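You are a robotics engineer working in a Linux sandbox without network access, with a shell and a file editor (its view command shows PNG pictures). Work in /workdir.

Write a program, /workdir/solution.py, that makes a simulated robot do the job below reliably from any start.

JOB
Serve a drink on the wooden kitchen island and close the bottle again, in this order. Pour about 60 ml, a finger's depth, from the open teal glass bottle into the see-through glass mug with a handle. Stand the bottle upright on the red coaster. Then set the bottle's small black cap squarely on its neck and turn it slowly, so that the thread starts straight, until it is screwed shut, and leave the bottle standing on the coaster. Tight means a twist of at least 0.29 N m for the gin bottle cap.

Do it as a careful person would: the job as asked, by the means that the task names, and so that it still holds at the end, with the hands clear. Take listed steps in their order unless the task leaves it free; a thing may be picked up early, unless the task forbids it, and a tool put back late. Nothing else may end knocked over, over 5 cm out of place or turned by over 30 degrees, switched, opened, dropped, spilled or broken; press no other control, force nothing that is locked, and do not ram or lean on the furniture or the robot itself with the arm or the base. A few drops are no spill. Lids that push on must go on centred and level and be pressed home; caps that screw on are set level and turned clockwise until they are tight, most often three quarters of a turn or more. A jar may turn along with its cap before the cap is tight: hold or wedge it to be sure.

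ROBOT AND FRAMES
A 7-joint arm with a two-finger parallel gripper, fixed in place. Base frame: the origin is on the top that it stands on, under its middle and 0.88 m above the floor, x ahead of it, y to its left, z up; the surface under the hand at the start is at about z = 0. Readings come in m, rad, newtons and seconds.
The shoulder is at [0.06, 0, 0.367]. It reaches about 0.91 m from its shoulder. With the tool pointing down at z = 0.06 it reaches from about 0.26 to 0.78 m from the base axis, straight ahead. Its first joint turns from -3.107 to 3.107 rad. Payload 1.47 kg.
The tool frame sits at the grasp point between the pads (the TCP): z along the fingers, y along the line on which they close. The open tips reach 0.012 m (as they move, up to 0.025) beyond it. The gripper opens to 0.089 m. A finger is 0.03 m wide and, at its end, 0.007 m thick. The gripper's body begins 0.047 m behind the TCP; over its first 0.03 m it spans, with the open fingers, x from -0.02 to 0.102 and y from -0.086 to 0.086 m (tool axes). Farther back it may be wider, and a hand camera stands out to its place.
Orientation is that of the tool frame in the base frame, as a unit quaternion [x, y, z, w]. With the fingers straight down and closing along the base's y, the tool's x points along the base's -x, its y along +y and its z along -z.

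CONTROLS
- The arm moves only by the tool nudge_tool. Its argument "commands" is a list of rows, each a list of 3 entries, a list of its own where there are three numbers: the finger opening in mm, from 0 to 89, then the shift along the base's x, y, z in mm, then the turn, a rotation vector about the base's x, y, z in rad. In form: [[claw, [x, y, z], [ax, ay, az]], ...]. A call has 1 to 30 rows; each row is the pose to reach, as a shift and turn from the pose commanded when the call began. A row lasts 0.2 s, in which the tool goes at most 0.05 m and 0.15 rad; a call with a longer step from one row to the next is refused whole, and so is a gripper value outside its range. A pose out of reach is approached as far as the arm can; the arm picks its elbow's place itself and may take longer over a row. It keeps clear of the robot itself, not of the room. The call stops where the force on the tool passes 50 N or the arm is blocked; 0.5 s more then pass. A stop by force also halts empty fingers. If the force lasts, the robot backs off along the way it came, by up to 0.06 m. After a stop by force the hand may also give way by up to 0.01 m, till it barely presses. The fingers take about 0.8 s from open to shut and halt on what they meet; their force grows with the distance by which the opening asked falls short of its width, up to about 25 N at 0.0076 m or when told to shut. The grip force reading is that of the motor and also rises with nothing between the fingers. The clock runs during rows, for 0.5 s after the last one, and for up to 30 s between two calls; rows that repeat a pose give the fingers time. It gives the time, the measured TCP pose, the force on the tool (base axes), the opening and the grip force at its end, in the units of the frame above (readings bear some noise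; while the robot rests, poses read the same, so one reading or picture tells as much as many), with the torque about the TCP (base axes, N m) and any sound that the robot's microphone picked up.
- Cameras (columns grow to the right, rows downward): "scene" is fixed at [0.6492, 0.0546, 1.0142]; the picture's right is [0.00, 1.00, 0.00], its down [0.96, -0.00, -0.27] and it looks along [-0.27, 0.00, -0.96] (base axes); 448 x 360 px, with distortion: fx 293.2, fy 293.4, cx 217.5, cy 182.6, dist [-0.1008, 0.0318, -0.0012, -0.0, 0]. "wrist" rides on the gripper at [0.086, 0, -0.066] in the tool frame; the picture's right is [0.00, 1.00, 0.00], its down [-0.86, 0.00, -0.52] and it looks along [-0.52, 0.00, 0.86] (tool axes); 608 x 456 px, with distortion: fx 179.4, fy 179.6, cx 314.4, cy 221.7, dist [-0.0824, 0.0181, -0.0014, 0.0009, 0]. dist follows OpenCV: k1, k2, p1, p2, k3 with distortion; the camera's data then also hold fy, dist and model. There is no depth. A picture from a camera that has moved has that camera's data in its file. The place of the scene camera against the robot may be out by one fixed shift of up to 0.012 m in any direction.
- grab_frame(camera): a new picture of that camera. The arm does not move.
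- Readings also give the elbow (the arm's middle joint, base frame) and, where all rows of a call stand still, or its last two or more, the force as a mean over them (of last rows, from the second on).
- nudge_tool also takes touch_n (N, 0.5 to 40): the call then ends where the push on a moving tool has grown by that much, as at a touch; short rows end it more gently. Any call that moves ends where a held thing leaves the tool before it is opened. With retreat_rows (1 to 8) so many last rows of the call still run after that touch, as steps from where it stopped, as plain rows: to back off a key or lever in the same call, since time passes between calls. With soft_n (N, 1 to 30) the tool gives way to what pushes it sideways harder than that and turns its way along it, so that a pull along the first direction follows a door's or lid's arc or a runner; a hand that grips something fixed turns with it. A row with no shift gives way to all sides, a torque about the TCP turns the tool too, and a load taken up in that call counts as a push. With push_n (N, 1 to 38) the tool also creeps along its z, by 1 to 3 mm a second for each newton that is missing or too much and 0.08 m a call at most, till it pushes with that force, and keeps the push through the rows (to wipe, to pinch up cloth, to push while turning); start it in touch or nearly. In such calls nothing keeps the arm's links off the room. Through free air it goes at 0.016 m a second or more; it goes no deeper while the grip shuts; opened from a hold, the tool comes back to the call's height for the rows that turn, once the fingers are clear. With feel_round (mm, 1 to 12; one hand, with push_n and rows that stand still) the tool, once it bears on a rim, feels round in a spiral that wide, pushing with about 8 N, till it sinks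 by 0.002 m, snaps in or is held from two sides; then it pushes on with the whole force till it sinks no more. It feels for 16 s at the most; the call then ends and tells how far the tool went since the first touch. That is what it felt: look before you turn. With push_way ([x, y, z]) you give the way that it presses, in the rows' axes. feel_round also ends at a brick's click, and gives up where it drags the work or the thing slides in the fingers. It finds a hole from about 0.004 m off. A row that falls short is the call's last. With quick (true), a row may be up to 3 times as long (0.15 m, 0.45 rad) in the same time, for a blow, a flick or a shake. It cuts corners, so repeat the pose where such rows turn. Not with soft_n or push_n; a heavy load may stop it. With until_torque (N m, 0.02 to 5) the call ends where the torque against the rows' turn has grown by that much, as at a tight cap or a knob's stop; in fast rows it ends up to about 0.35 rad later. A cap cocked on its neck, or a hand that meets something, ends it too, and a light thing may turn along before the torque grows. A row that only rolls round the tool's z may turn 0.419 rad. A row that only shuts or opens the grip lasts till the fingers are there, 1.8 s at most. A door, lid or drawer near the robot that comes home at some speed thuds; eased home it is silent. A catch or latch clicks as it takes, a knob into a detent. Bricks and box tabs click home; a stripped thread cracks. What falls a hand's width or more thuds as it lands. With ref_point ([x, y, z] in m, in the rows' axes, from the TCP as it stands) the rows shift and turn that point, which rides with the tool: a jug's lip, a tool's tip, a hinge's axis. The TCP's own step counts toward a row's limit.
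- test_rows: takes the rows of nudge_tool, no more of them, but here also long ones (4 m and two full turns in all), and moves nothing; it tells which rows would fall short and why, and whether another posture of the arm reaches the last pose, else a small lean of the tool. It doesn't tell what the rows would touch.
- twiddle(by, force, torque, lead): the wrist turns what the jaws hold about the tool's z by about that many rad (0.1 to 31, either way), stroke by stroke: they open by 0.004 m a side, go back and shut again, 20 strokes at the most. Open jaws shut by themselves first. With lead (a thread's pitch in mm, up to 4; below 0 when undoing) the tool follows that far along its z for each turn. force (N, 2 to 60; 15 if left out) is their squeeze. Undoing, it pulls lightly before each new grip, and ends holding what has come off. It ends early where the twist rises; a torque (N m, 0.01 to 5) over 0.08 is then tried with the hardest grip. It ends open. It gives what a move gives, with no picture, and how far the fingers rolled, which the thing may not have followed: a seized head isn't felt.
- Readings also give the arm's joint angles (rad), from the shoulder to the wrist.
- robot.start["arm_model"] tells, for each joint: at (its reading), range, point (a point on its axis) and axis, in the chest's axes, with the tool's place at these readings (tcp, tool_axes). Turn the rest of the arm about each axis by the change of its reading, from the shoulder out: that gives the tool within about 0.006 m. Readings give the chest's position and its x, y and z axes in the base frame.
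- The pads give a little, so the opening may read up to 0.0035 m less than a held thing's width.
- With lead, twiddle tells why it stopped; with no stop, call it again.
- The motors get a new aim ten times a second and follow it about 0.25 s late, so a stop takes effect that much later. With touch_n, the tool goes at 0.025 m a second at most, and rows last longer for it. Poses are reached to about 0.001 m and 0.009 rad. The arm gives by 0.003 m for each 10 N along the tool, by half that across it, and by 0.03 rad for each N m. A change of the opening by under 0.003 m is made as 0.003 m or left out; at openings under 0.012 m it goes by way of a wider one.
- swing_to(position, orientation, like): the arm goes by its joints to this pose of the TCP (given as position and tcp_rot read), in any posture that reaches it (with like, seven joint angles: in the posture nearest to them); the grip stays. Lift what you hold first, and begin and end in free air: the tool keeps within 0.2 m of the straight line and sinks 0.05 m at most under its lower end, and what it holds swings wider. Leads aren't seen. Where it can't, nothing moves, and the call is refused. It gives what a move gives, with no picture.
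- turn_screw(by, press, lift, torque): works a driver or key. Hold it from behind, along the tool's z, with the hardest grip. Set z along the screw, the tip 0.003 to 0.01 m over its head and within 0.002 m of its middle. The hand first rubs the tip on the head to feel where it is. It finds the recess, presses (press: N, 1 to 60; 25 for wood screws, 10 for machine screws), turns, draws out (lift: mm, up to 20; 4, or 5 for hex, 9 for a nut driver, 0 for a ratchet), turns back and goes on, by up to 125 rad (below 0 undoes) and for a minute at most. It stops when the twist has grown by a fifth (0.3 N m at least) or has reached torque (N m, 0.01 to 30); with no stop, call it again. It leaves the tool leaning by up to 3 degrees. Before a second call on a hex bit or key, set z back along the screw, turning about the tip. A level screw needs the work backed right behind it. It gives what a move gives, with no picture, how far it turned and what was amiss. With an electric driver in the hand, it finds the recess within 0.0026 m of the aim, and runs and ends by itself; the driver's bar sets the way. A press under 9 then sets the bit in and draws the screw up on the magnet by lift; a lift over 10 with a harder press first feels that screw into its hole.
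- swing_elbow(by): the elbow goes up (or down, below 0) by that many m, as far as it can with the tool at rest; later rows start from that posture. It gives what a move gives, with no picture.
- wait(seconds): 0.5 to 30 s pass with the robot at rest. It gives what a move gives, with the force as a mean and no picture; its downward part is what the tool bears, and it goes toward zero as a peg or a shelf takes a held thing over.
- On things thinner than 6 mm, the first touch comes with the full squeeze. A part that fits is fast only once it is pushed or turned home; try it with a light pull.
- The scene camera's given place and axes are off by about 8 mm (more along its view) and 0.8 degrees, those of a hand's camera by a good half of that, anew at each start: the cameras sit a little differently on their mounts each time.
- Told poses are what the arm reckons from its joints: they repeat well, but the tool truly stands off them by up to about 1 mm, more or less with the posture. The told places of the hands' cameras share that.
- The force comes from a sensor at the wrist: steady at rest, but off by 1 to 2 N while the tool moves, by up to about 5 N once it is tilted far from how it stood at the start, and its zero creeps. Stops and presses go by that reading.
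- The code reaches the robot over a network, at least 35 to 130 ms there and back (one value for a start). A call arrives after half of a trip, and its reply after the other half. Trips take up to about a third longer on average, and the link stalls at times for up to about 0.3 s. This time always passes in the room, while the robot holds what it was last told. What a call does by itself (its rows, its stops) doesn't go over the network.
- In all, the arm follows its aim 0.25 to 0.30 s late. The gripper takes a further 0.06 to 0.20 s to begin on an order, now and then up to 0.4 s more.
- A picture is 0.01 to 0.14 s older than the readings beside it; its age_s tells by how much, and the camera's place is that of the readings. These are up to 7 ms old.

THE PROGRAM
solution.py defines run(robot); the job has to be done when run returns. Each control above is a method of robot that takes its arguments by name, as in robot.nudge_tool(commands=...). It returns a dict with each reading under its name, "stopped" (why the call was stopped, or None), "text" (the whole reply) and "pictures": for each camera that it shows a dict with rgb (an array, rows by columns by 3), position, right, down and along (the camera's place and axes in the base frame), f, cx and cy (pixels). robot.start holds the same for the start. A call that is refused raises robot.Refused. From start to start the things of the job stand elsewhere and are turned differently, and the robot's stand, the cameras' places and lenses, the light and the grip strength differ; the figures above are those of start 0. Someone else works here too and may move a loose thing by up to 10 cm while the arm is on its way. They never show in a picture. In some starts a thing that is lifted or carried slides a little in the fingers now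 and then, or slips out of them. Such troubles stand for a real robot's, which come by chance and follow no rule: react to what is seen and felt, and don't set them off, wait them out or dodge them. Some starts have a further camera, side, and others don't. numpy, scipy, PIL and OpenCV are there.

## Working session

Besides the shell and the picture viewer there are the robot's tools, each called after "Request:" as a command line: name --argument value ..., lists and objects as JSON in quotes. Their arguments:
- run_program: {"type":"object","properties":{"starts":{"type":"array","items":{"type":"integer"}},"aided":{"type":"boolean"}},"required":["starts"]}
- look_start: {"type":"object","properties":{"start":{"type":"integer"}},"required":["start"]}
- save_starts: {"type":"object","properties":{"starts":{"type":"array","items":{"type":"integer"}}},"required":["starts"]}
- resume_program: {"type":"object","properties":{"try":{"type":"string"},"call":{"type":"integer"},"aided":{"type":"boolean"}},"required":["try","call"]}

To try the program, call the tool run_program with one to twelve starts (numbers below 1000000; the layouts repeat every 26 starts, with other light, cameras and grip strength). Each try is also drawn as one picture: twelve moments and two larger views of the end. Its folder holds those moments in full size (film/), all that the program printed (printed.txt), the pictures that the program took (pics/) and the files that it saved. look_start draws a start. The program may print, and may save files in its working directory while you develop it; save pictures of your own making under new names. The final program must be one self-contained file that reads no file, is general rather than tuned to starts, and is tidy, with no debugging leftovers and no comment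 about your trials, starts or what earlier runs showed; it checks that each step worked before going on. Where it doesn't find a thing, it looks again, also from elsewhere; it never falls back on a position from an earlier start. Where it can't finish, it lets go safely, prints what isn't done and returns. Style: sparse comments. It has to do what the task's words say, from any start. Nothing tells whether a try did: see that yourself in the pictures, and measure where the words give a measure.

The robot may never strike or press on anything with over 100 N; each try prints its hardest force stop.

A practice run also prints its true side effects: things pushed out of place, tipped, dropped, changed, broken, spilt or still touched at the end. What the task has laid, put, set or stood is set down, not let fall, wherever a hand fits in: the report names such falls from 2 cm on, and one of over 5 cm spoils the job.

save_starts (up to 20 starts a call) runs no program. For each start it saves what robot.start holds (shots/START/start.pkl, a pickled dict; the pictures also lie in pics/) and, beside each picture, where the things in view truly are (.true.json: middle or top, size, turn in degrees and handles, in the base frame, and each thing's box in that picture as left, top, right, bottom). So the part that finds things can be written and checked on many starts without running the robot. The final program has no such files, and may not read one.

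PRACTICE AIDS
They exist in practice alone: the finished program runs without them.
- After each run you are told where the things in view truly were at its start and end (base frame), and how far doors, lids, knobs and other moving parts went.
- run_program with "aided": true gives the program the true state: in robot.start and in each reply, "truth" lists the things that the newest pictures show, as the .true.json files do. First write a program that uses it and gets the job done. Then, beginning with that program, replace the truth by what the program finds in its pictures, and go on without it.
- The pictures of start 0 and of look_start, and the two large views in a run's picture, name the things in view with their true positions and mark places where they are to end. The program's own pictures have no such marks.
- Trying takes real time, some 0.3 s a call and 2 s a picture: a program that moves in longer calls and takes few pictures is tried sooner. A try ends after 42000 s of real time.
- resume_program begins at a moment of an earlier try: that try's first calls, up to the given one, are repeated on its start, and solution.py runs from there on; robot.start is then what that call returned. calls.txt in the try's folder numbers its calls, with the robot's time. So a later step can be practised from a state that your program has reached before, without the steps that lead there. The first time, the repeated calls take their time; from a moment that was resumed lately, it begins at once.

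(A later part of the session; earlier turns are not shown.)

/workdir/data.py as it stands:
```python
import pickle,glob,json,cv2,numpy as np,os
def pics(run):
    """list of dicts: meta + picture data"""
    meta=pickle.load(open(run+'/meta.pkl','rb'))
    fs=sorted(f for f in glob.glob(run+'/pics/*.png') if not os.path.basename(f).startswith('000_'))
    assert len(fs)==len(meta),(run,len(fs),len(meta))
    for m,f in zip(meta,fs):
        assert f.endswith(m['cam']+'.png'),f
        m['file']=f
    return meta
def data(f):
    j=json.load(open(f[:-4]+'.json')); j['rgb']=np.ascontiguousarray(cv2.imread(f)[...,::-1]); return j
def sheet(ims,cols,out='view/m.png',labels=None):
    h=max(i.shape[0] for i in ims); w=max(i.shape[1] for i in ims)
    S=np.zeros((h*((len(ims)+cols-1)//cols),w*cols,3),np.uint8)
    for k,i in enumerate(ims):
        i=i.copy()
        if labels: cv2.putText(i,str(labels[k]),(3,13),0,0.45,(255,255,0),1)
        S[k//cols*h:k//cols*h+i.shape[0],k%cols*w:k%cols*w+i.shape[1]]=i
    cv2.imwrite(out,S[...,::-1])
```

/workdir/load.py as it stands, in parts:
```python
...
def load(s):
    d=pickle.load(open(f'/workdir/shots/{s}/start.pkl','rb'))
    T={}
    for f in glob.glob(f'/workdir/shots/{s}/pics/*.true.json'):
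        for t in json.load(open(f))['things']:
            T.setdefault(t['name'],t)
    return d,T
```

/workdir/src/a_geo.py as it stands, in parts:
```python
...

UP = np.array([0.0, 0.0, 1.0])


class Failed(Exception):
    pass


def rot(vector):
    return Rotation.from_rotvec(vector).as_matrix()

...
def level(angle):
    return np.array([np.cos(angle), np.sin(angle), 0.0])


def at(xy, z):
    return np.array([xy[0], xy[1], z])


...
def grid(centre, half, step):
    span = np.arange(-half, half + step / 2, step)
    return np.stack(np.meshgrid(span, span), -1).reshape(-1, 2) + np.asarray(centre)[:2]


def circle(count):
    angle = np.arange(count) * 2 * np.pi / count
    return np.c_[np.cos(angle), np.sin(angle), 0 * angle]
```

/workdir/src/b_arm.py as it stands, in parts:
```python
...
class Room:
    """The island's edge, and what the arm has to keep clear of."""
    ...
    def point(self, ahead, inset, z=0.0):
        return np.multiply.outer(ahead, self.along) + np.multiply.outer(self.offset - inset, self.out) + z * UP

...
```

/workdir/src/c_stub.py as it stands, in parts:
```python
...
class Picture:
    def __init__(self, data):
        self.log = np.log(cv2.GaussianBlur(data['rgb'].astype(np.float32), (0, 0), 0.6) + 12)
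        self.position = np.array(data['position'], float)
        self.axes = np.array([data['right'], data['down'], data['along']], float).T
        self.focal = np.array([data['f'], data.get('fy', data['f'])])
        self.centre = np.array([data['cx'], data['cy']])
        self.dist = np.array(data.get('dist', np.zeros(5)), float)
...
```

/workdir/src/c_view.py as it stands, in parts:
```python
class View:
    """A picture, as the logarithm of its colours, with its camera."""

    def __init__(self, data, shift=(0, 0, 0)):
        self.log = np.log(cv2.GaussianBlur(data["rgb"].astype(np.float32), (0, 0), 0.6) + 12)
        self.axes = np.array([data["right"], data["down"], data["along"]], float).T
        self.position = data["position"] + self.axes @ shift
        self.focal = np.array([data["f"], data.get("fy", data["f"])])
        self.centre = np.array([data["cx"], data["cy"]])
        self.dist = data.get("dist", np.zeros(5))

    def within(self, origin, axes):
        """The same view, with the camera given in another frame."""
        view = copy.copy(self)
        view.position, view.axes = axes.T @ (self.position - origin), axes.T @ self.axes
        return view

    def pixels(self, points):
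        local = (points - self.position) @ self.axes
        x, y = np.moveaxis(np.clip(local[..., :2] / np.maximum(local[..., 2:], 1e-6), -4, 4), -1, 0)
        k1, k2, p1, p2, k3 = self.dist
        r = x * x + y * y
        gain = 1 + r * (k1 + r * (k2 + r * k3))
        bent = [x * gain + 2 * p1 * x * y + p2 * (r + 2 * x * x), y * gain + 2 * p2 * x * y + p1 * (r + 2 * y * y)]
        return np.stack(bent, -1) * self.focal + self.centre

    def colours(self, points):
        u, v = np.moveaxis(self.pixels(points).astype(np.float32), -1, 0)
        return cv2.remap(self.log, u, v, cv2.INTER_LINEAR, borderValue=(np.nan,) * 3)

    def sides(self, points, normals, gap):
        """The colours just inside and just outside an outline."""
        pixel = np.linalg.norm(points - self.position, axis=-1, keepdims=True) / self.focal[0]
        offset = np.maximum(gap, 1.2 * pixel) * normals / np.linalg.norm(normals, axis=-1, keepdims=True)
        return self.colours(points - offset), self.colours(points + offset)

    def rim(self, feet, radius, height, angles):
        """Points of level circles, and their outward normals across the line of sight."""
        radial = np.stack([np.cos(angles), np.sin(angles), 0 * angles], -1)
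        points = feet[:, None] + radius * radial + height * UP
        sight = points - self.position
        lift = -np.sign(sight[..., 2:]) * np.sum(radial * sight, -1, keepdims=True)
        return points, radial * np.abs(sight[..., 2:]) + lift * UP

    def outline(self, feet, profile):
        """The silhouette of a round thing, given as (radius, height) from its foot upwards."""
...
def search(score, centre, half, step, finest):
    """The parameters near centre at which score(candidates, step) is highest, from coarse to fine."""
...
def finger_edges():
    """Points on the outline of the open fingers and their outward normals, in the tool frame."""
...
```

```bash
cd /workdir && python3 - <<'EOF'
s=open('src/c_view.py').read()
s=s.replace('''    def __init__(self, data, shift=(0, 0, 0)):''','''    def __init__(self, data):''')
s=s.replace('''        self.position = data["position"] + self.axes @ shift''','''        self.position = np.array(data["position"], float)''')
old=s[s.index("    def within"):s.index("    def pixels")]
new='''    def placed(self, position, axes):
        view = copy.copy(self)
        view.position, view.axes = position, axes
        return view

'''
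s=s.replace(old,new)
open('src/c_view.py','w').write(s)
EOF
cat > t_cal.py <<'EOF'
for f in ('a_geo','b_arm','c_view'): exec(open(f'src/{f}.py').read())
from data import *
import time
np.set_printoptions(precision=2,suppress=True,linewidth=200)
MP=np.array([0.0865,0,-0.0661]); MA=np.array([[0,-0.8559,-0.5172],[1,0,0],[0,-0.5172,0.8559]])
def pose(m): return np.array(m['reading']['position']),Rotation.from_quat(m['reading']['tcp_rot']).as_matrix()
def cal(d):
    v=View(d).placed(MP,MA); P,N=finger_edges()
    def sc(sh,gap):
        i,o=v.sides(P-(sh@v.axes.T)[:,None],N,gap)
        return np.nan_to_num(np.tanh(1.5*(o-i)@[1,0,-0.5])).mean(1)
    return search(sc,[0,0,0.012],[0.014,0.014,0.024],0.002,0.0002)
def view(m,C):
    v=View(data(m['file']))
    if m['cam']!='wrist': return v
    p,R=pose(m); return v.placed(p+R@(MP+MA@C[m['file'].split('/pics')[0]]),R@MA)
if __name__=='__main__':
  C={}
  for run in sorted(glob.glob('runs/01[78]*')):
    out=[]; t=time.time()
    for i,m in enumerate(pics(run)):
        if m['cam']=='wrist' and m['reading']['gripper_width']>0.088:
            s,q=cal(data(m['file'])); out.append((q,i,s))
    out.sort(key=lambda a:-a[0]); C[run]=out[0][2]
    print(run[5:],' '.join('%d:%.2f%s'%(i,q,s*1000) for q,i,s in out[:6]),'%.1f'%(time.time()-t))
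  pickle.dump(C,open('cal.pkl','wb'))
EOF
python3 t_cal.py
cat > t_shape.py <<'EOF'
from t_cal import *
C=pickle.load(open('cal.pkl','rb'))
BOT=[(0.042,0.0),(0.042,0.168),(0.0145,0.214)]
def draw(v,m,pts,box=None,Z=3,pad=12):
    uv=v.pixels(pts).reshape(-1,2); rgb=data(m['file'])['rgb']
    x0,y0=np.maximum(uv.min(0)-pad,0).astype(int); x1,y1=np.minimum(uv.max(0)+pad,rgb.shape[1::-1]).astype(int)
    Z=min(450/(x1-x0),600/(y1-y0))
    im=cv2.resize(rgb[y0:y1,x0:x1],None,fx=Z,fy=Z,interpolation=cv2.INTER_CUBIC)
    for p in (uv-[x0,y0]+0.5)*Z: cv2.circle(im,(int(p[0]),int(p[1])),1,(255,0,255),-1)
    return im
if __name__=='__main__':
  T=[]
  for run in ('runs/018_start9','runs/018_start7'):
    M=pics(run)
    m=M[9]; v=view(m,C); f=at(m['truth']['gin bottle']['centre'],0)[None]
    T.append(draw(v,m,np.concatenate([v.outline(f,BOT+[(0.0145,0.243)])[0],v.rim(f,0.0167,0.216,np.arange(16)[None]*np.pi/8)[0]],1)))
    m=M[11]; v=view(m,C); f=at(m['truth']['gin bottle']['centre'],m['truth']['gin bottle']['centre'][2]-0.1215)[None]
    T.append(draw(v,m,np.concatenate([v.outline(f,[(0.042,0.12)]+BOT[1:])[0],v.rim(f,0.0167,0.216,np.arange(16)[None]*np.pi/8)[0]],1)))
    m=M[30]; v=view(m,C); f=at(m['truth']['gin bottle']['centre'],0.006)[None]
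    T.append(draw(v,m,np.concatenate([v.rim(f,0.0145,0.243,np.arange(16)[None]*np.pi/8)[0],v.rim(f,0.0167,0.216,np.arange(16)[None]*np.pi/8)[0]],1)))
    m=M[13]; v=view(m,C); f=at(m['truth']['glass mug']['centre'],0)[None]
    T.append(draw(v,m,v.outline(f,[(0.038,0),(0.038,0.1)])[0],pad=25))
  sheet(T,4)
EOF
python3 t_shape.py
```

```text
017_start1 9:0.40[ 2.8   3.87 20.59] 0:0.34[ 2.61  3.87 20.72] 35:0.34[ 2.67  3.68 21.14] 7:0.31[ 2.8   3.81 20.75] 20:0.30[ 2.48  4.13 20.61] 2:0.29[ 2.61  4.   21.55] 0.8
017_start14 9:0.48[3.52 0.93 4.48] 1:0.45[3.68 0.13 3.68] 20:0.45[3.39 1.12 5.12] 7:0.41[3.33 0.93 4.32] 0:0.40[4.  0.8 4. ] 5:0.31[3.68 0.61 4.64] 0.8
018_start11 20:0.47[ 2.13 -0.58  6.88] 9:0.38[ 1.55 -0.29  6.8 ] 35:0.36[ 1.68 -0.8   6.48] 7:0.33[ 1.68 -0.48  7.07] 0:0.33[ 2.48 -1.01  7.87] 5:0.31[ 1.94 -0.99  7.14] 0.8
018_start12 0:0.50[ 1.12 -1.68 -4.93] 1:0.48[ 1.2  -2.   -5.41] 9:0.42[ 0.48 -0.64 -3.84] 7:0.40[ 0.61 -0.61 -4.29] 5:0.39[ 0.48 -2.51 -4.  ] 3:0.36[ 0.61 -2.32 -3.84] 0.5
018_start15 9:0.48[-2.   -3.2  -2.48] 20:0.47[-1.87 -3.12 -2.32] 7:0.46[-2.19 -3.12 -2.61] 2:0.33[-2.   -3.2  -1.79] 3:0.32[-2.64 -3.52 -2.96] 0:0.30[-1.87 -2.86 -2.61] 0.8
018_start19 20:0.56[ 4.13 -0.8  13.39] 7:0.53[ 4.13 -0.99 13.2 ] 9:0.52[ 4.19 -1.01 13.39] 2:0.48[ 4.19 -1.01 13.18] 5:0.42[ 4.19 -1.12 13.52] 3:0.36[ 4.13 -1.12 13.26] 0.8
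018_start2 0:0.49[ 1.33 -1.87  1.55] 20:0.48[ 1.33 -2.    1.55] 9:0.46[ 1.33 -2.13  1.81] 35:0.46[ 1.33 -2.19  1.74] 7:0.44[ 1.39 -2.    1.81] 3:0.39[ 1.2 -2.   1.2] 0.8
018_start20 2:0.32[-4.45 -2.32 -7.49] 1:0.24[-4.32 -0.85 -6.59] 0:0.22[-4.32 -0.88 -6.48] 0.2
018_start23 20:0.46[-0.32  2.   12.13] 9:0.45[-0.32  2.   12.13] 1:0.43[-0.19  2.   12.  ] 0:0.42[-0.19  2.   11.81] 7:0.42[-0.19  2.   12.  ] 3:0.35[-0.32  2.   11.87] 0.8
018_start4 9:0.43[ 5.65 -4.   11.74] 20:0.36[ 5.2  -4.   11.68] 7:0.34[ 5.65 -4.53 11.9 ] 2:0.34[ 5.33 -3.87 11.18] 5:0.32[ 4.88 -4.13 10.88] 3:0.30[ 5.07 -4.13 10.86] 0.7
018_start5 9:0.42[-1.81  2.48 -3.52] 35:0.39[-1.68  2.61 -4.4 ] 1:0.38[-2.    2.93 -3.65] 20:0.37[-1.68  2.48 -3.68] 7:0.36[-1.68  2.61 -3.6 ] 0:0.34[-1.81  2.45 -3.65] 0.8
018_start7 9:0.62[-2.67 -2.8   2.19] 7:0.56[-2.8  -2.93  1.87] 20:0.53[-2.8  -2.8   2.13] 0:0.51[-2.48 -2.99  1.84] 1:0.50[-2.61 -2.67  1.68] 2:0.49[-2.67 -2.8   1.81] 0.8
018_start8 35:0.42[-2.61  1.68 15.81] 9:0.41[-2.13  1.81 16.26] 7:0.37[-2.48  1.87 16.67] 20:0.37[-2.32  1.81 16.45] 0:0.33[-2.61  2.   16.27] 22:0.29[-2.48  2.13 16.46] 0.8
018_start9 9:0.45[ 1.81 -2.8  11.68] 1:0.42[ 2.   -3.41 11.01] 0:0.41[ 2.19 -2.93 11.07] 7:0.39[ 1.87 -3.07 11.46] 35:0.37[ 1.33 -2.99 10.38] 20:0.35[ 1.52 -2.67 11.07] 0.8
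```

View /workdir/view/m.png

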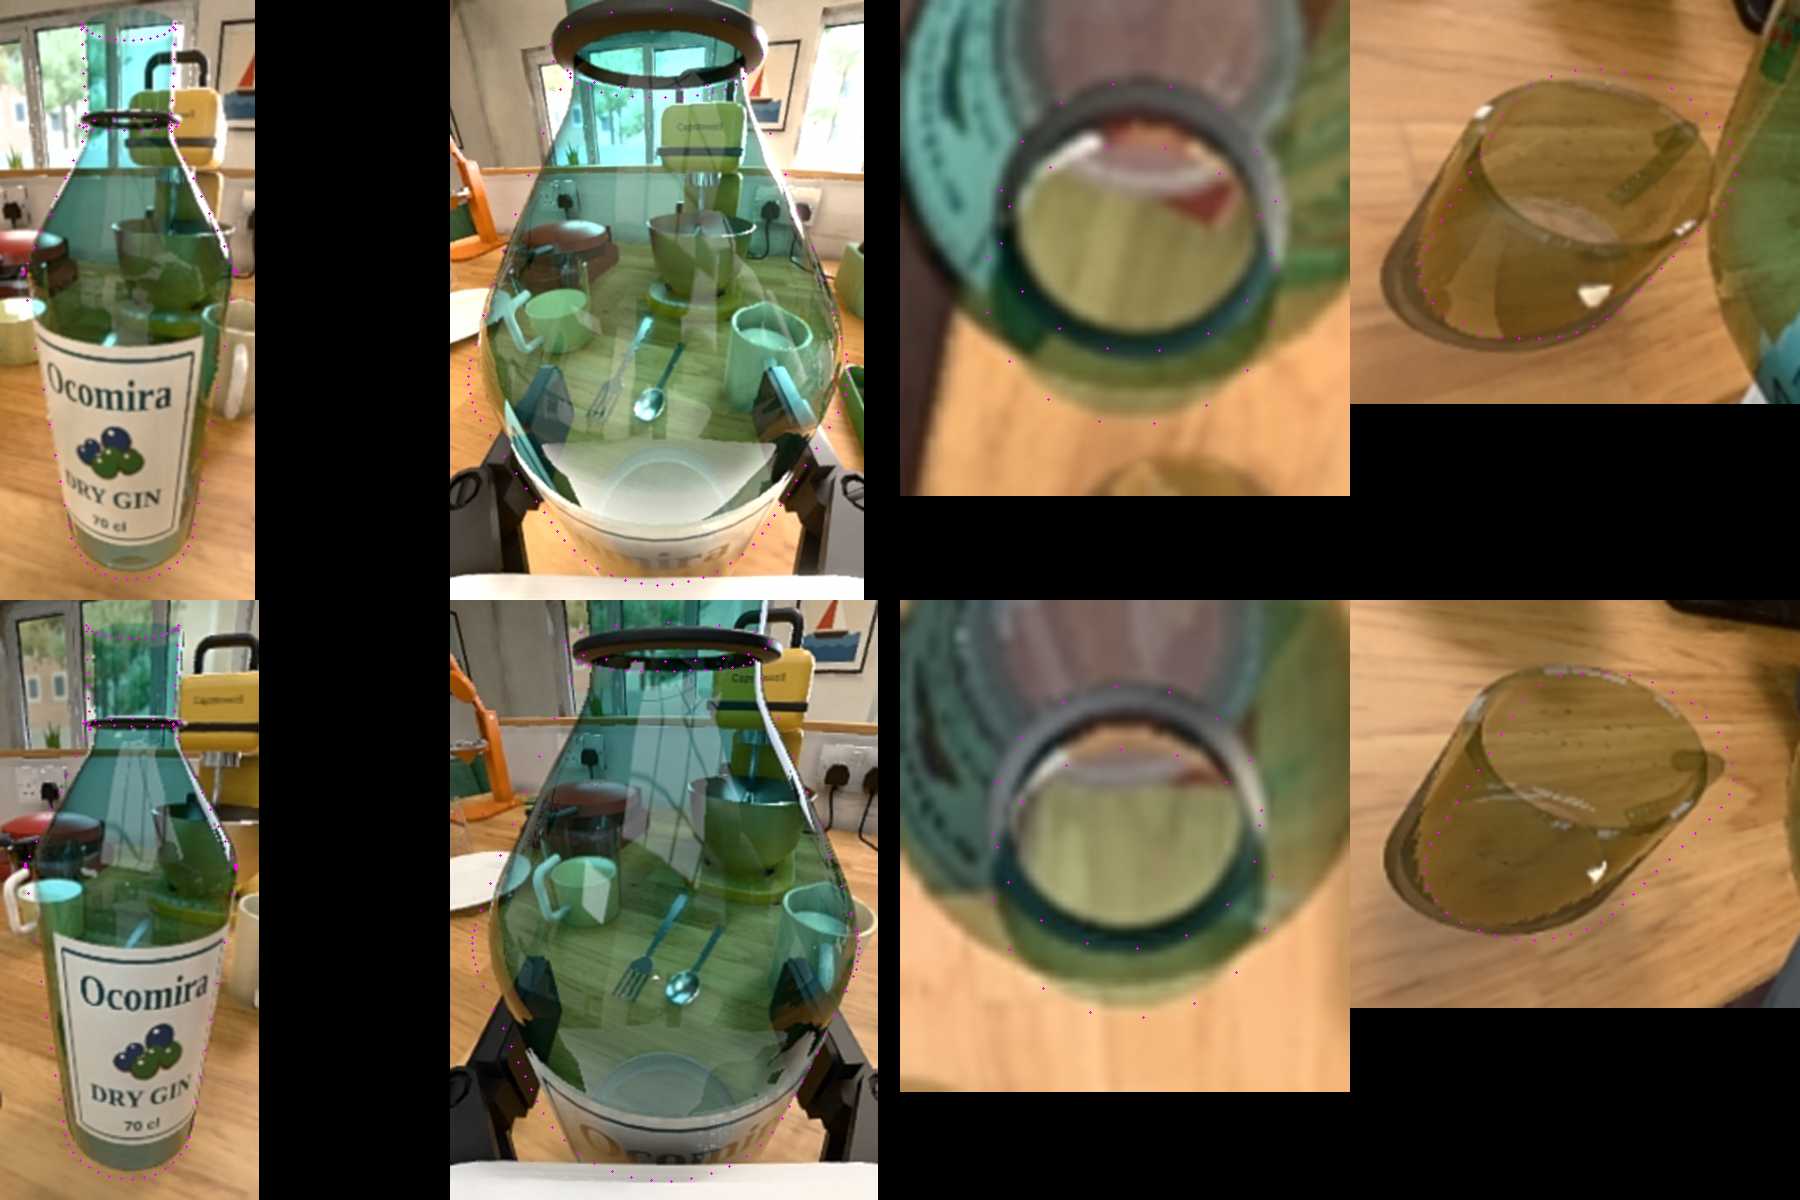

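```bash
cd /workdir && cat > t_tint.py <<'EOF'
from t_cal import *
C=pickle.load(open('cal.pkl','rb'))
NAMES=dict(bottle='gin bottle',mug='glass mug',coaster='coaster',cap='gin bottle cap')
PROF=dict(bottle=[(0.0405,0),(0.0405,0.164),(0.0145,0.209)],mug=[(0.038,0),(0.038,0.1)],cap=[(0.0175,0),(0.0175,0.024)],coaster=[(0.053,0),(0.053,0.006)])
def true(m,n):
    t=m['truth'][NAMES[n]]; c=np.array(t['centre'])
    if n=='mug': c=c-0.015*level(np.radians(t['yaw']))
    return at(c,0)
if __name__=='__main__':
 for n in PROF:
  print(n)
  for run in sorted(C):
    M=pics(run)
    if len(M)<7: continue
    o=''
    for i in (3,5):
        v=view(M[i],C); f=true(M[6],n)[None]
        a,b=v.sides(*v.outline(f,PROF[n]),0.012 if n=='coaster' else 0.005); d=(a-b)[0]
        o+=' %s sd %s'%(np.nanmedian(d,0),np.nanstd(d,0))
    print(run[5:],o,np.exp(np.nanmedian(b[0],0))-12)
EOF
python3 t_tint.py 2>/dev/null
```

```text
bottle
017_start1  [-0.38 -0.18 -0.13] sd [0.29 0.28 0.5 ] [-0.02  0.    0.01] sd [0.6  0.48 0.52] [217.06 165.07 112.63]
017_start14  [-0.32 -0.19 -0.19] sd [0.4  0.38 0.43] [-0.64 -0.31 -0.17] sd [0.61 0.39 0.53] [154.93 123.2   78.89]
018_start11  [-0.42 -0.09  0.05] sd [0.24 0.19 0.26] [0.09 0.26 0.45] sd [0.65 0.48 0.54] [134.5  128.97  79.26]
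018_start12  [0.1  0.17 0.18] sd [0.56 0.45 0.48] [-0.04  0.29  0.2 ] sd [0.69 0.43 0.36] [33.39 38.16 25.93]
018_start15  [-0.35 -0.12 -0.04] sd [0.27 0.24 0.3 ] [-0.54 -0.32 -0.29] sd [0.52 0.33 0.41] [235.94 189.42 130.06]
018_start19  [-0.45 -0.27 -0.26] sd [0.46 0.33 0.34] [-0.49 -0.32 -0.26] sd [0.68 0.38 0.41] [146.19 115.01  78.14]
018_start2  [-0.52 -0.21 -0.14] sd [0.33 0.24 0.28] [-0.14 -0.04  0.07] sd [0.37 0.28 0.36] [192.61 159.6  119.34]
018_start23  [-0.35 -0.16 -0.08] sd [0.28 0.24 0.29] [-0.05 -0.01  0.04] sd [0.37 0.3  0.31] [242.66 202.62 163.19]
018_start4  [-0.49 -0.22 -0.23] sd [0.39 0.26 0.46] [-0.12 -0.2  -0.49] sd [0.34 0.17 0.23] [145.67 120.34  89.09]
018_start5  [-0.44 -0.21 -0.2 ] sd [0.31 0.23 0.26] [-0.    0.11  0.22] sd [0.48 0.37 0.42] [202.97 156.08 108.31]
018_start7  [-0.42 -0.24 -0.22] sd [0.34 0.26 0.28] [-0.28 -0.08 -0.05] sd [0.59 0.4  0.47] [216.14 170.89 119.35]
018_start8  [-0.37 -0.14 -0.09] sd [0.28 0.24 0.32] [-0.7  -0.38 -0.32] sd [0.59 0.38 0.44] [197.67 148.21 100.62]
018_start9  [-0.4  -0.15 -0.06] sd [0.3  0.19 0.25] [ 0.03 -0.14 -0.46] sd [0.34 0.27 0.46] [192.62 145.51 108.82]
mug
017_start1  [-0.32 -0.35 -0.54] sd [0.18 0.2  0.34] [-0.29 -0.29 -0.49] sd [0.14 0.17 0.31] [244.87 168.53 103.56]
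017_start14  [0.06 0.11 0.32] sd [0.24 0.29 0.55] [-0.34 -0.34 -0.59] sd [0.12 0.13 0.25] [174.34 126.18  75.78]
018_start11  [-0.34 -0.32 -0.46] sd [0.41 0.42 0.4 ] [-0.19 -0.16 -0.28] sd [0.33 0.35 0.33] [201.87 144.8   83.75]
018_start12  [-0.07  0.07  0.29] sd [0.13 0.2  0.4 ] [-0.4  -0.36 -0.59] sd [0.25 0.24 0.43] [133.86  90.95  53.43]
018_start15  [-0.17 -0.12 -0.22] sd [0.41 0.44 0.44] [-0.  0.  0.] sd [0.   0.   0.01] [254.39 254.32 254.16]
018_start19  [-0.39 -0.4  -0.58] sd [0.47 0.47 0.39] [-0.24 -0.22 -0.4 ] sd [0.41 0.47 0.32] [149.04 107.7   63.34]
018_start2  [-0.22 -0.14 -0.1 ] sd [0.16 0.13 0.15] [-0.25 -0.25 -0.36] sd [0.35 0.36 0.33] [218.28 169.46 113.31]
018_start23  [-0.27 -0.33 -0.47] sd [0.15 0.16 0.21] [-0.25 -0.28 -0.43] sd [0.09 0.11 0.2 ] [251.52 189.16 126.56]
018_start4  [-0.39 -0.39 -0.5 ] sd [0.2  0.24 0.42] [-0.22 -0.21 -0.44] sd [0.14 0.16 0.3 ] [168.29 118.76  57.51]
018_start5  [-0.28 -0.3  -0.49] sd [0.13 0.17 0.23] [-0. -0. -0.] sd [0.09 0.1  0.15] [229.39 222.02 208.65]
018_start7  [-0.31 -0.29 -0.36] sd [0.15 0.19 0.31] [-0.24 -0.24 -0.41] sd [0.14 0.13 0.17] [224.18 175.3  115.93]
018_start8  [-0.36 -0.41 -0.57] sd [0.16 0.18 0.23] [-0.25 -0.26 -0.44] sd [0.1  0.12 0.2 ] [210.35 142.53  83.26]
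018_start9  [-0.33 -0.29 -0.35] sd [0.18 0.25 0.42] [-0.31 -0.3  -0.46] sd [0.11 0.12 0.2 ] [218.36 154.27  91.63]
cap
017_start1  [-1.08 -1.08 -0.91] sd [0.31 0.32 0.43] [-0.87 -0.82 -0.64] sd [0.07 0.1  0.23] [250.34 186.16 122.18]
017_start14  [-1.   -1.02 -0.91] sd [0.46 0.31 0.3 ] [-0.85 -0.78 -0.57] sd [0.17 0.12 0.15] [184.01 142.64  92.28]
018_start11  [-1.05 -1.   -0.88] sd [0.19 0.23 0.37] [-0.99 -0.84 -0.64] sd [0.05 0.06 0.11] [208.93 161.36 103.34]
018_start12  [-0.73 -0.59 -0.31] sd [0.47 0.47 0.49] [-1.   -0.96 -0.6 ] sd [0.31 0.23 0.17] [157.56 118.15  76.86]
018_start15  [-0.54 -0.5  -0.34] sd [0.48 0.32 0.34] [-0.63 -0.47 -0.24] sd [0.2  0.14 0.13] [252.56 200.33 132.44]
018_start19  [-1.01 -0.68 -0.47] sd [0.32 0.29 0.37] [-0.97 -0.84 -0.64] sd [0.06 0.09 0.17] [161.36 130.1   92.98]
018_start2  [-1.05 -0.97 -0.81] sd [0.27 0.32 0.51] [-0.65 -0.49 -0.28] sd [0.18 0.15 0.14] [206.27 168.14 118.01]
018_start23  [-0.84 -0.84 -0.62] sd [0.32 0.37 0.51] [-0.59 -0.55 -0.34] sd [0.12 0.11 0.11] [250.2  205.27 157.77]
018_start4  [-1.01 -0.93 -0.84] sd [0.36 0.37 0.46] [-0.86 -0.7  -0.52] sd [0.2  0.17 0.17] [183.45 140.62  80.99]
018_start5  [-0.93 -0.88 -0.78] sd [0.24 0.3  0.48] [-0.7  -0.66 -0.51] sd [0.05 0.06 0.13] [221.67 172.21 117.94]
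018_start7  [-1.13 -1.08 -0.9 ] sd [0.65 0.51 0.61] [-0.85 -0.68 -0.45] sd [0.12 0.11 0.14] [231.02 184.09 131.28]
018_start8  [-0.06 -0.06 -0.11] sd [0.19 0.14 0.15] [-0.81 -0.77 -0.56] sd [0.19 0.15 0.14] [223.75 159.68 101.66]
018_start9  [-1.09 -1.1  -0.95] sd [0.1  0.19 0.43] [-0.83 -0.79 -0.58] sd [0.11 0.1  0.15] [228.91 174.3  114.7 ]
coaster
017_start1  [-0.   -0.48 -0.27] sd [0.44 0.48 0.34] [-0.   -0.47 -0.26] sd [0.37 0.34 0.23] [254.1  187.18 126.09]
017_start14  [-0.02 -0.55 -0.33] sd [0.14 0.13 0.2 ] [-0.04 -0.53 -0.34] sd [0.39 0.42 0.46] [175.75 130.15  83.21]
018_start11  [-0.03 -0.55 -0.28] sd [0.05 0.08 0.1 ] [-0.04 -0.5  -0.28] sd [0.04 0.08 0.08] [216.78 160.35 103.14]
018_start12  [-0.02 -0.6  -0.36] sd [0.11 0.13 0.19] [-0.01 -0.59 -0.27] sd [0.51 0.53 0.48] [143.06  98.97  58.2 ]
018_start15  [-0.06 -0.53 -0.31] sd [0.05 0.08 0.06] [-0.05 -0.54 -0.26] sd [0.04 0.16 0.12] [248.47 183.29 111.98]
018_start19  [-0.03 -0.47 -0.25] sd [0.2 0.2 0.3] [-0.04 -0.56 -0.27] sd [0.45 0.51 0.56] [152.61 113.13  69.04]
018_start2  [-0.04 -0.47 -0.27] sd [0.03 0.05 0.04] [-0.03 -0.43 -0.24] sd [0.04 0.07 0.06] [237.21 183.34 128.09]
018_start23  [-0.01 -0.42 -0.24] sd [0.01 0.05 0.03] [-0.01 -0.42 -0.24] sd [0.01 0.06 0.05] [254.69 218.43 166.26]
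018_start4  [ 0.01 -0.56 -0.31] sd [0.13 0.13 0.19] [-0.18 -0.74 -0.59] sd [0.08 0.12 0.13] [207.58 154.05  88.25]
018_start5  [-0.02 -0.42 -0.26] sd [0.03 0.04 0.08] [-0.02 -0.41 -0.24] sd [0.02 0.06 0.07] [234.69 181.79 133.56]
018_start7  [-0.06 -0.54 -0.32] sd [0.06 0.1  0.1 ] [-0.01 -0.43 -0.23] sd [0.05 0.14 0.12] [245.66 187.59 133.65]
018_start8  [-0.02 -0.46 -0.26] sd [0.02 0.06 0.08] [-0.02 -0.43 -0.24] sd [0.02 0.07 0.08] [228.54 163.38 112.31]
018_start9  [-0.03 -0.46 -0.26] sd [0.39 0.36 0.26] [-0.05 -0.48 -0.29] sd [0.49 0.47 0.36] [233.78 169.62 108.09]
```

```bash
cd /workdir && cat > src/d_shapes.py <<'EOF'


def soft_mean(values):
    return np.nan_to_num(np.tanh(values)).mean(-1)


def bottle_score(view, feet, gap):
    inside, outside = view.sides(*view.outline(feet, BOTTLE), gap)
    return soft_mean((inside - outside) @ [-4, 4, 0])


def mug_score(view, feet, gap):
    inside, outside = view.sides(*view.outline(feet, MUG), gap)
    step = inside - outside
    return soft_mean(step @ [-1.5, -1.5, -1.5] - 6 * np.abs(step @ [1, -1, 0]))


def coaster_score(view, feet, gap):
    inside, outside = (view.colours(feet[:, None] + COASTER_Z * UP + radius * circle(32))
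                       for radius in (0.044 - gap, 0.064 + gap))
    return soft_mean((inside - outside) @ [3, -3, 0])


def cap_score(view, feet, gap):
    inside, outside = view.sides(*view.outline(feet, CAP), gap)
    return soft_mean((inside - outside) @ [-1.2, 0, 0])


def ring_score(view, feet, gap):
    """How much darker the ring round the bottle's neck is than what lies on either side of it."""
    points, normals = view.rim(feet, RING_RADIUS, RING_Z, np.arange(32)[None] * np.pi / 16)
    ring = view.colours(points)
    inside, outside = view.sides(points, normals, gap + 0.0025)
    return soft_mean((inside - ring) @ [0, 1.5, 0]) / 2 + soft_mean((outside - ring) @ [0, 1.5, 0]) / 2
EOF
python3 - <<'EOF'
s=open('/workdir/src/a_geo.py').read()
s=s.replace('''UP = np.array([0.0, 0.0, 1.0])
''','''UP = np.array([0.0, 0.0, 1.0])

# Shapes, as (radius, height) from the foot upwards.
BOTTLE = [(0.0405, 0.0), (0.0405, 0.164), (0.0145, 0.209)]
MUG = [(0.038, 0.0), (0.038, 0.1)]
CAP = [(0.0175, 0.0), (0.0175, 0.024)]
RING_RADIUS, RING_Z, NECK_RADIUS, NECK_TOP = 0.016, 0.216, 0.014, 0.243
COASTER_Z = 0.006
''')
open('/workdir/src/a_geo.py','w').write(s)
EOF
cat > t_find.py <<'EOF'
from t_tint import *
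import t_cal
exec(open('src/d_shapes.py').read())
SC=dict(bottle=bottle_score,mug=mug_score,coaster=coaster_score,cap=cap_score)
def lift(xy,z): return np.c_[xy,np.full(len(xy),z)]
def room_of(run):
    s=int(run.split('start')[1])%26; return Room({15:-0.785,20:-0.785,23:0.785}.get(s,0),0.155)
if __name__=='__main__':
 for n in SC:
  print(n)
  for run in sorted(C):
    M=pics(run)
    if len(M)<7: continue
    R=room_of(run); V=[view(M[i],C) for i in (0,3,5)]; t=time.time()
    def sc(c,gap,V=V): return sum(SC[n](v,R.point(c[:,0],c[:,1]),gap) for v in V)
    c,q=search(sc,[0.55,0.14],[0.42,0.16],0.007,0.0012); p=R.point(*c); T=true(M[6],n)
    g=grid([0.55,0.14],0.42,0.007); g=g[(np.abs(g[:,1]-0.14)<0.16)&(np.linalg.norm(g-c,axis=1)>0.05)]; s=sc(g,0.007)
    o=''
    for i in (4,6,8):
        v=view(M[i],C); e,qs=search(lambda c,gap:SC[n](v,lift(c,0),gap),p[:2],0.11,0.007,0.0012); o+=' | %s %.2f'%((e-T[:2])*1000,qs)
    print(run[5:],(p-T)[:2]*1000,'%.2f / %.2f'%(sc(c[None],0.007)[0],s.max()),g[s.argmax()],np.array([SC[n](v,p[None],0.003)[0] for v in V]),o,'%.1f'%(time.time()-t))
EOF
python3 t_find.py
```

```text
bottle
017_start1 [ 3.12 -7.6 ] 1.32 / 0.74 [0.38 0.2 ] [0.15 0.5  0.36]  | [-18.72  15.08] 0.49 | [-18.16  13.96] 0.49 | [-18.16  14.52] 0.50 0.6
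017_start14 [-4.   -0.68] 2.26 / 0.78 [0.38 0.25] [0.58 0.45 0.59]  | [-16.88 -30.92] 0.44 | [-12.12  67.92] 0.29 | [-17.44 -30.36] 0.47 0.5
018_start11 [6.2 1. ] 1.51 / 1.00 [0.42 0.25] [0.22 0.54 0.46]  | [ -4.44 -15.24] 0.34 | [ -3.88 -15.24] 0.34 | [ -4.44 -16.36] 0.34 0.6
018_start12 [-6.4 -0. ] 1.48 / 0.87 [0.41 0.2 ] [0.52 0.14 0.58]  | [9.28 4.2 ] 0.63 | [ 41.48 110.32] 0.38 | [9.28 4.2 ] 0.65 0.5
018_start15 [-3.23 -1.28] 2.28 / 0.91 [0.35 0.24] [0.72 0.46 0.54]  | [18.05 14.4 ] 0.33 | [-24.23   7.4 ] 0.28 | [19.17 13.84] 0.34 0.5
018_start19 [-1.88 -2.12] 2.27 / 0.85 [0.39 0.29] [0.62 0.62 0.36]  | [12.12 38.76] 0.52 | [ 12.12 -11.92] 0.46 | [ 12.12 -11.92] 0.47 0.6
018_start2 [ 6.8  -0.68] 1.95 / 0.53 [0.28 0.29] [0.38 0.64 0.5 ]  | [-12.52  -4.88] 0.42 | [ 6.8  21.44] 0.34 | [ 6.8  21.44] 0.34 0.5
018_start23 [6.3  0.14] 1.35 / 0.77 [0.45 0.18] [0.29 0.33 0.21]  | [11.9  18.34] 0.37 | [ 9.1  18.34] 0.39 | [11.9  18.34] 0.38 0.5
018_start4 [ 3.88 -4.52] 1.91 / 1.03 [0.39 0.25] [0.67 0.55 0.47]  | [-20.76  -8.44] 0.40 | [-20.76  -8.44] 0.40 | [-20.76  -8.44] 0.39 0.5
018_start5 [ 3.68 -6.32] 1.62 / 0.83 [0.38 0.21] [0.35 0.53 0.31]  | [18.8  -4.64] 0.40 | [-14.24  -6.32] 0.31 | [17.68 -4.64] 0.39 0.6
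018_start7 [ 1.88 -2.68] 2.19 / 0.66 [0.42 0.25] [0.55 0.54 0.44]  | [ 14.2  -26.48] 0.52 | [ 15.88 -27.6 ] 0.47 | [ 13.64 -26.48] 0.53 0.5
018_start8 [3.08 0.04] 1.82 / 0.73 [0.62 0.08] [0.34 0.57 0.38]  | [  7.28 -12.56] 0.45 | [  4.2  -25.44] 0.33 | [  7.28 -13.68] 0.45 0.6
018_start9 [ 6.68 -4.68] 1.84 / 0.87 [0.39 0.25] [0.52 0.53 0.31]  | [-0.04  7.64] 0.37 | [-0.6  8.2] 0.38 | [-3.4  8.2] 0.38 0.5
mug
017_start1 [ 1.69 -0.18] 2.26 / 0.69 [ 0.84 -0.01] [0.51 0.84 0.75]  | [-19.31  19.7 ] 0.95 | [-19.31  19.7 ] 0.95 | [-19.31  19.7 ] 0.95 0.3
017_start14 [3.04 0.96] 1.73 / 0.87 [0.27 0.27] [0.53 0.19 0.85]  | [ -5.08 -11.92] 0.84 | [ 28.52 120.8 ] 0.08 | [ -5.08 -11.92] 0.86 0.3
018_start11 [2.18 3.91] 1.71 / 1.35 [0.28 0.25] [0.67 0.66 0.46]  | [ -2.3  -15.97] 0.66 | [44.18 61.59] 0.33 | [43.06 61.59] 0.55 0.3
018_start12 [-1.01  3.52] 0.98 / 0.70 [0.38 0.29] [ 0.82 -0.08  0.49]  | [19.99  2.4 ] 0.83 | [19.99  3.52] 0.50 | [19.99  2.4 ] 0.86 0.3
018_start15 [ 324.46 -218.92] 1.04 / 0.72 [0.4  0.29] [0.37 0.27 0.15]  | [232.34 -98.8 ] 0.20 | [ 238.78 -316.92] 0.68 | [ 259.78 -125.12] 0.23 0.3
018_start19 [1.89 1.67] 1.25 / 0.75 [0.26 0.27] [0.67 0.63 0.36]  | [ 3.85 15.95] 0.40 | [  6.65 -52.93] 0.20 | [-63.63  86.79] 0.45 0.3
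018_start2 [3.33 1.17] 1.75 / 0.65 [ 0.33 -0.01] [0.54 0.7  0.53]  | [-12.35  -3.03] 0.65 | [-14.87  -3.03] 0.35 | [-12.35  -3.03] 0.66 0.3
018_start23 [-0.48 -0.4 ] 1.75 / 0.67 [0.63 0.2 ] [0.63 0.56 0.67]  | [ 3.72 14.72] 0.85 | [-132.08   18.36] 0.35 | [ 3.72 14.72] 0.86 0.3
018_start4 [0.43 0.76] 2.10 / 0.67 [0.15 0.29] [0.78 0.66 0.6 ]  | [-20.01  -5.12] 0.72 | [-97.85 126.76] 0.34 | [-20.01  -5.12] 0.80 0.3
018_start5 [-1.17  1.46] 1.72 / 0.88 [0.27 0.25] [0.83 0.83 0.06]  | [15.91 -1.34] 0.91 | [-81.25 -97.94] 0.32 | [15.91 -1.34] 0.90 0.3
018_start7 [2.52 2.74] 2.20 / 0.81 [0.28 0.27] [0.56 0.8  0.74]  | [  9.24 -21.34] 0.69 | [ 91.28 117.54] 0.31 | [  8.4  -19.94] 0.87 0.3
018_start8 [ 0.01 -1.37] 2.46 / 0.99 [0.27 0.27] [0.79 0.84 0.76]  | [ 5.33 -5.57] 0.80 | [  15.13 -102.17] 0.11 | [ 5.33 -5.57] 0.81 0.3
018_start9 [0.54 0.63] 2.07 / 0.94 [0.15 0.29] [0.92 0.47 0.72]  | [1.66 7.63] 0.82 | [1.66 7.63] 0.81 | [1.66 7.63] 0.85 0.3
coaster
017_start1 [ 1.   -1.32] 2.76 / 0.80 [0.47 0.08] [0.9  0.89 0.88]  | [-14.12  20.8 ] 0.88 | [ 1.   25.84] 0.34 | [-13.56  21.08] 0.85 0.1
017_start14 [ 1.68 -0.68] 2.78 / 0.91 [0.44 0.21] [0.86 0.91 0.86]  | [ -3.64 -11.88] 0.84 | [ -2.8  -10.48] 0.82 | [ -3.64 -13.  ] 0.84 0.1
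018_start11 [-0.32  1.2 ] 2.77 / 0.84 [0.53 0.09] [0.89 0.9  0.87]  | [ -2.   -14.48] 0.80 | [-62.48 -82.24] 0.29 | [ -2.   -14.48] 0.81 0.1
018_start12 [-3.   -1.92] 2.83 / 1.26 [0.5  0.15] [0.87 0.94 0.92]  | [20.8   7.88] 0.85 | [20.8   7.88] 0.85 | [20.8   7.88] 0.86 0.1
018_start15 [ 3.67 -0.34] 2.76 / 0.86 [0.4 0.1] [0.86 0.88 0.84]  | [15.99 15.34] 0.78 | [ 45.67 -35.06] 0.43 | [15.99 15.34] 0.83 0.1
018_start19 [0.12 2.12] 2.73 / 0.84 [0.37 0.25] [0.91 0.86 0.89]  | [ 7.12 13.32] 0.83 | [ 7.12 12.2 ] 0.82 | [ 7.12 12.2 ] 0.83 0.1
018_start2 [-0.12  1.  ] 2.61 / 0.74 [0.56 0.1 ] [0.72 0.86 0.83]  | [-14.12  -3.2 ] 0.80 | [-14.12  -4.04] 0.44 | [-14.12  -3.2 ] 0.85 0.1
018_start23 [0.74 1.04] 2.61 / 0.79 [0.49 0.1 ] [0.83 0.82 0.82]  | [ 4.94 16.72] 0.83 | [18.94 32.96] 0.65 | [ 4.94 16.72] 0.85 0.1
018_start4 [-2.8  0.2] 2.85 / 0.95 [0.94 0.29] [0.89 0.93 0.9 ]  | [-21.   -6.8] 0.86 | [-19.6  -6.8] 0.82 | [-21.   -6.8] 0.86 0.1
018_start5 [0.   0.88] 2.58 / 0.76 [0.52 0.06] [0.83 0.83 0.8 ]  | [17.08 -0.8 ] 0.82 | [22.4 -5. ] 0.56 | [17.08 -1.92] 0.82 0.1
018_start7 [1.   2.68] 2.63 / 0.68 [0.44 0.2 ] [0.81 0.87 0.78]  | [  6.32 -21.12] 0.80 | [  4.92 -18.32] 0.86 | [  5.2  -21.12] 0.81 0.1
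018_start8 [ 0.68 -1.8 ] 2.65 / 1.00 [0.57 0.08] [0.86 0.86 0.82]  | [ 6.56 -7.68] 0.80 | [132.28  43.28] 0.25 | [ 6.   -7.68] 0.83 0.1
018_start9 [1.32 1.92] 2.82 / 0.93 [0.96 0.27] [0.91 0.93 0.89]  | [3.   8.92] 0.86 | [-79.88 -25.24] 0.29 | [4.12 9.2 ] 0.80 0.1
cap
017_start1 [ 0.92 -2.12] 2.26 / 1.32 [0.16 0.28] [0.4  0.84 0.66]  | [-10.    17.76] 0.72 | [-10.    17.76] 0.74 | [-10.    17.76] 0.73 0.3
017_start14 [ 2.88 -1.  ] 2.41 / 1.09 [ 0.87 -0.01] [0.54 0.72 0.66]  | [-2.44 -6.32] 0.63 | [-2.44 -6.32] 0.65 | [-2.44 -6.32] 0.66 0.3
018_start11 [ 0.08 -1.  ] 2.60 / 1.33 [ 0.81 -0.01] [0.68 0.79 0.67]  | [ -1.6 -15. ] 0.63 | [ -1.6 -15. ] 0.64 | [ -1.6 -15. ] 0.63 0.3
018_start12 [-1.88 -3.8 ] 2.46 / 1.12 [0.48 0.29] [0.47 0.77 0.74]  | [13.24 11.32] 0.77 | [13.24 11.32] 0.80 | [13.24 11.32] 0.81 0.3
018_start15 [ 2.36 -0.57] 1.77 / 1.08 [0.38 0.28] [0.34 0.46 0.51]  | [17.48 17.63] 0.54 | [17.48 17.63] 0.59 | [17.48 17.63] 0.62 0.3
018_start19 [-1.88  0.12] 2.29 / 1.12 [0.36 0.28] [0.48 0.79 0.74]  | [ 3.44 15.24] 0.65 | [ 3.44 15.24] 0.65 | [ 4.   15.24] 0.67 0.3
018_start2 [1.2  2.92] 1.88 / 1.16 [0.43 0.28] [0.14 0.77 0.57]  | [-15.6   -1.28] 0.66 | [-15.6   -1.28] 0.71 | [-15.6   -1.28] 0.71 0.3
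018_start23 [-1.38  1.18] 2.20 / 0.91 [0.43 0.29] [0.53 0.66 0.47]  | [ 6.74 19.38] 0.62 | [-102.18  -45.02] 0.67 | [ 6.74 19.38] 0.65 0.3
018_start4 [-3.    0.68] 2.53 / 1.22 [0.48 0.29] [0.66 0.79 0.56]  | [-20.92  -6.32] 0.67 | [-20.92  -6.32] 0.68 | [-20.92  -6.32] 0.68 0.3
018_start5 [-1.32 -2.12] 2.43 / 0.97 [0.42 0.28] [0.67 0.76 0.52]  | [18.56 -1.  ] 0.65 | [18.56 -1.  ] 0.66 | [18.56 -1.  ] 0.66 0.3
018_start7 [ 1.2 -1. ] 1.93 / 1.23 [0.48 0.29] [0.41 0.64 0.59]  | [  2.88 -20.88] 0.70 | [  2.32 -20.88] 0.73 | [  2.32 -20.32] 0.72 0.3
018_start8 [2.6  0.12] 1.62 / 1.36 [0.16 0.29] [0.55 0.09 0.67]  | [ 4.28 -9.68] 0.62 | [  4.28 -10.8 ] 0.64 | [ 4.28 -9.68] 0.63 0.3
018_start9 [0.92 0.12] 2.26 / 1.15 [0.17 0.28] [0.35 0.81 0.64]  | [0.92 8.24] 0.67 | [0.92 8.24] 0.73 | [0.92 8.24] 0.71 0.3
```

```bash
cd /workdir && python3 - <<'EOF'
from data import *
T=[];L=[]
for s in (15,12,19):
    M=pics('runs/018_start%d'%s)
    for i in (3,8,13,14):
        T.append(cv2.resize(data(M[i]['file'])['rgb'],(472,360),interpolation=cv2.INTER_AREA) if i<len(M) else np.zeros((10,10,3),np.uint8)); L.append('%d:%d'%(s,i))
sheet(T,4,labels=L)
EOF
```

```text
(no output)
```

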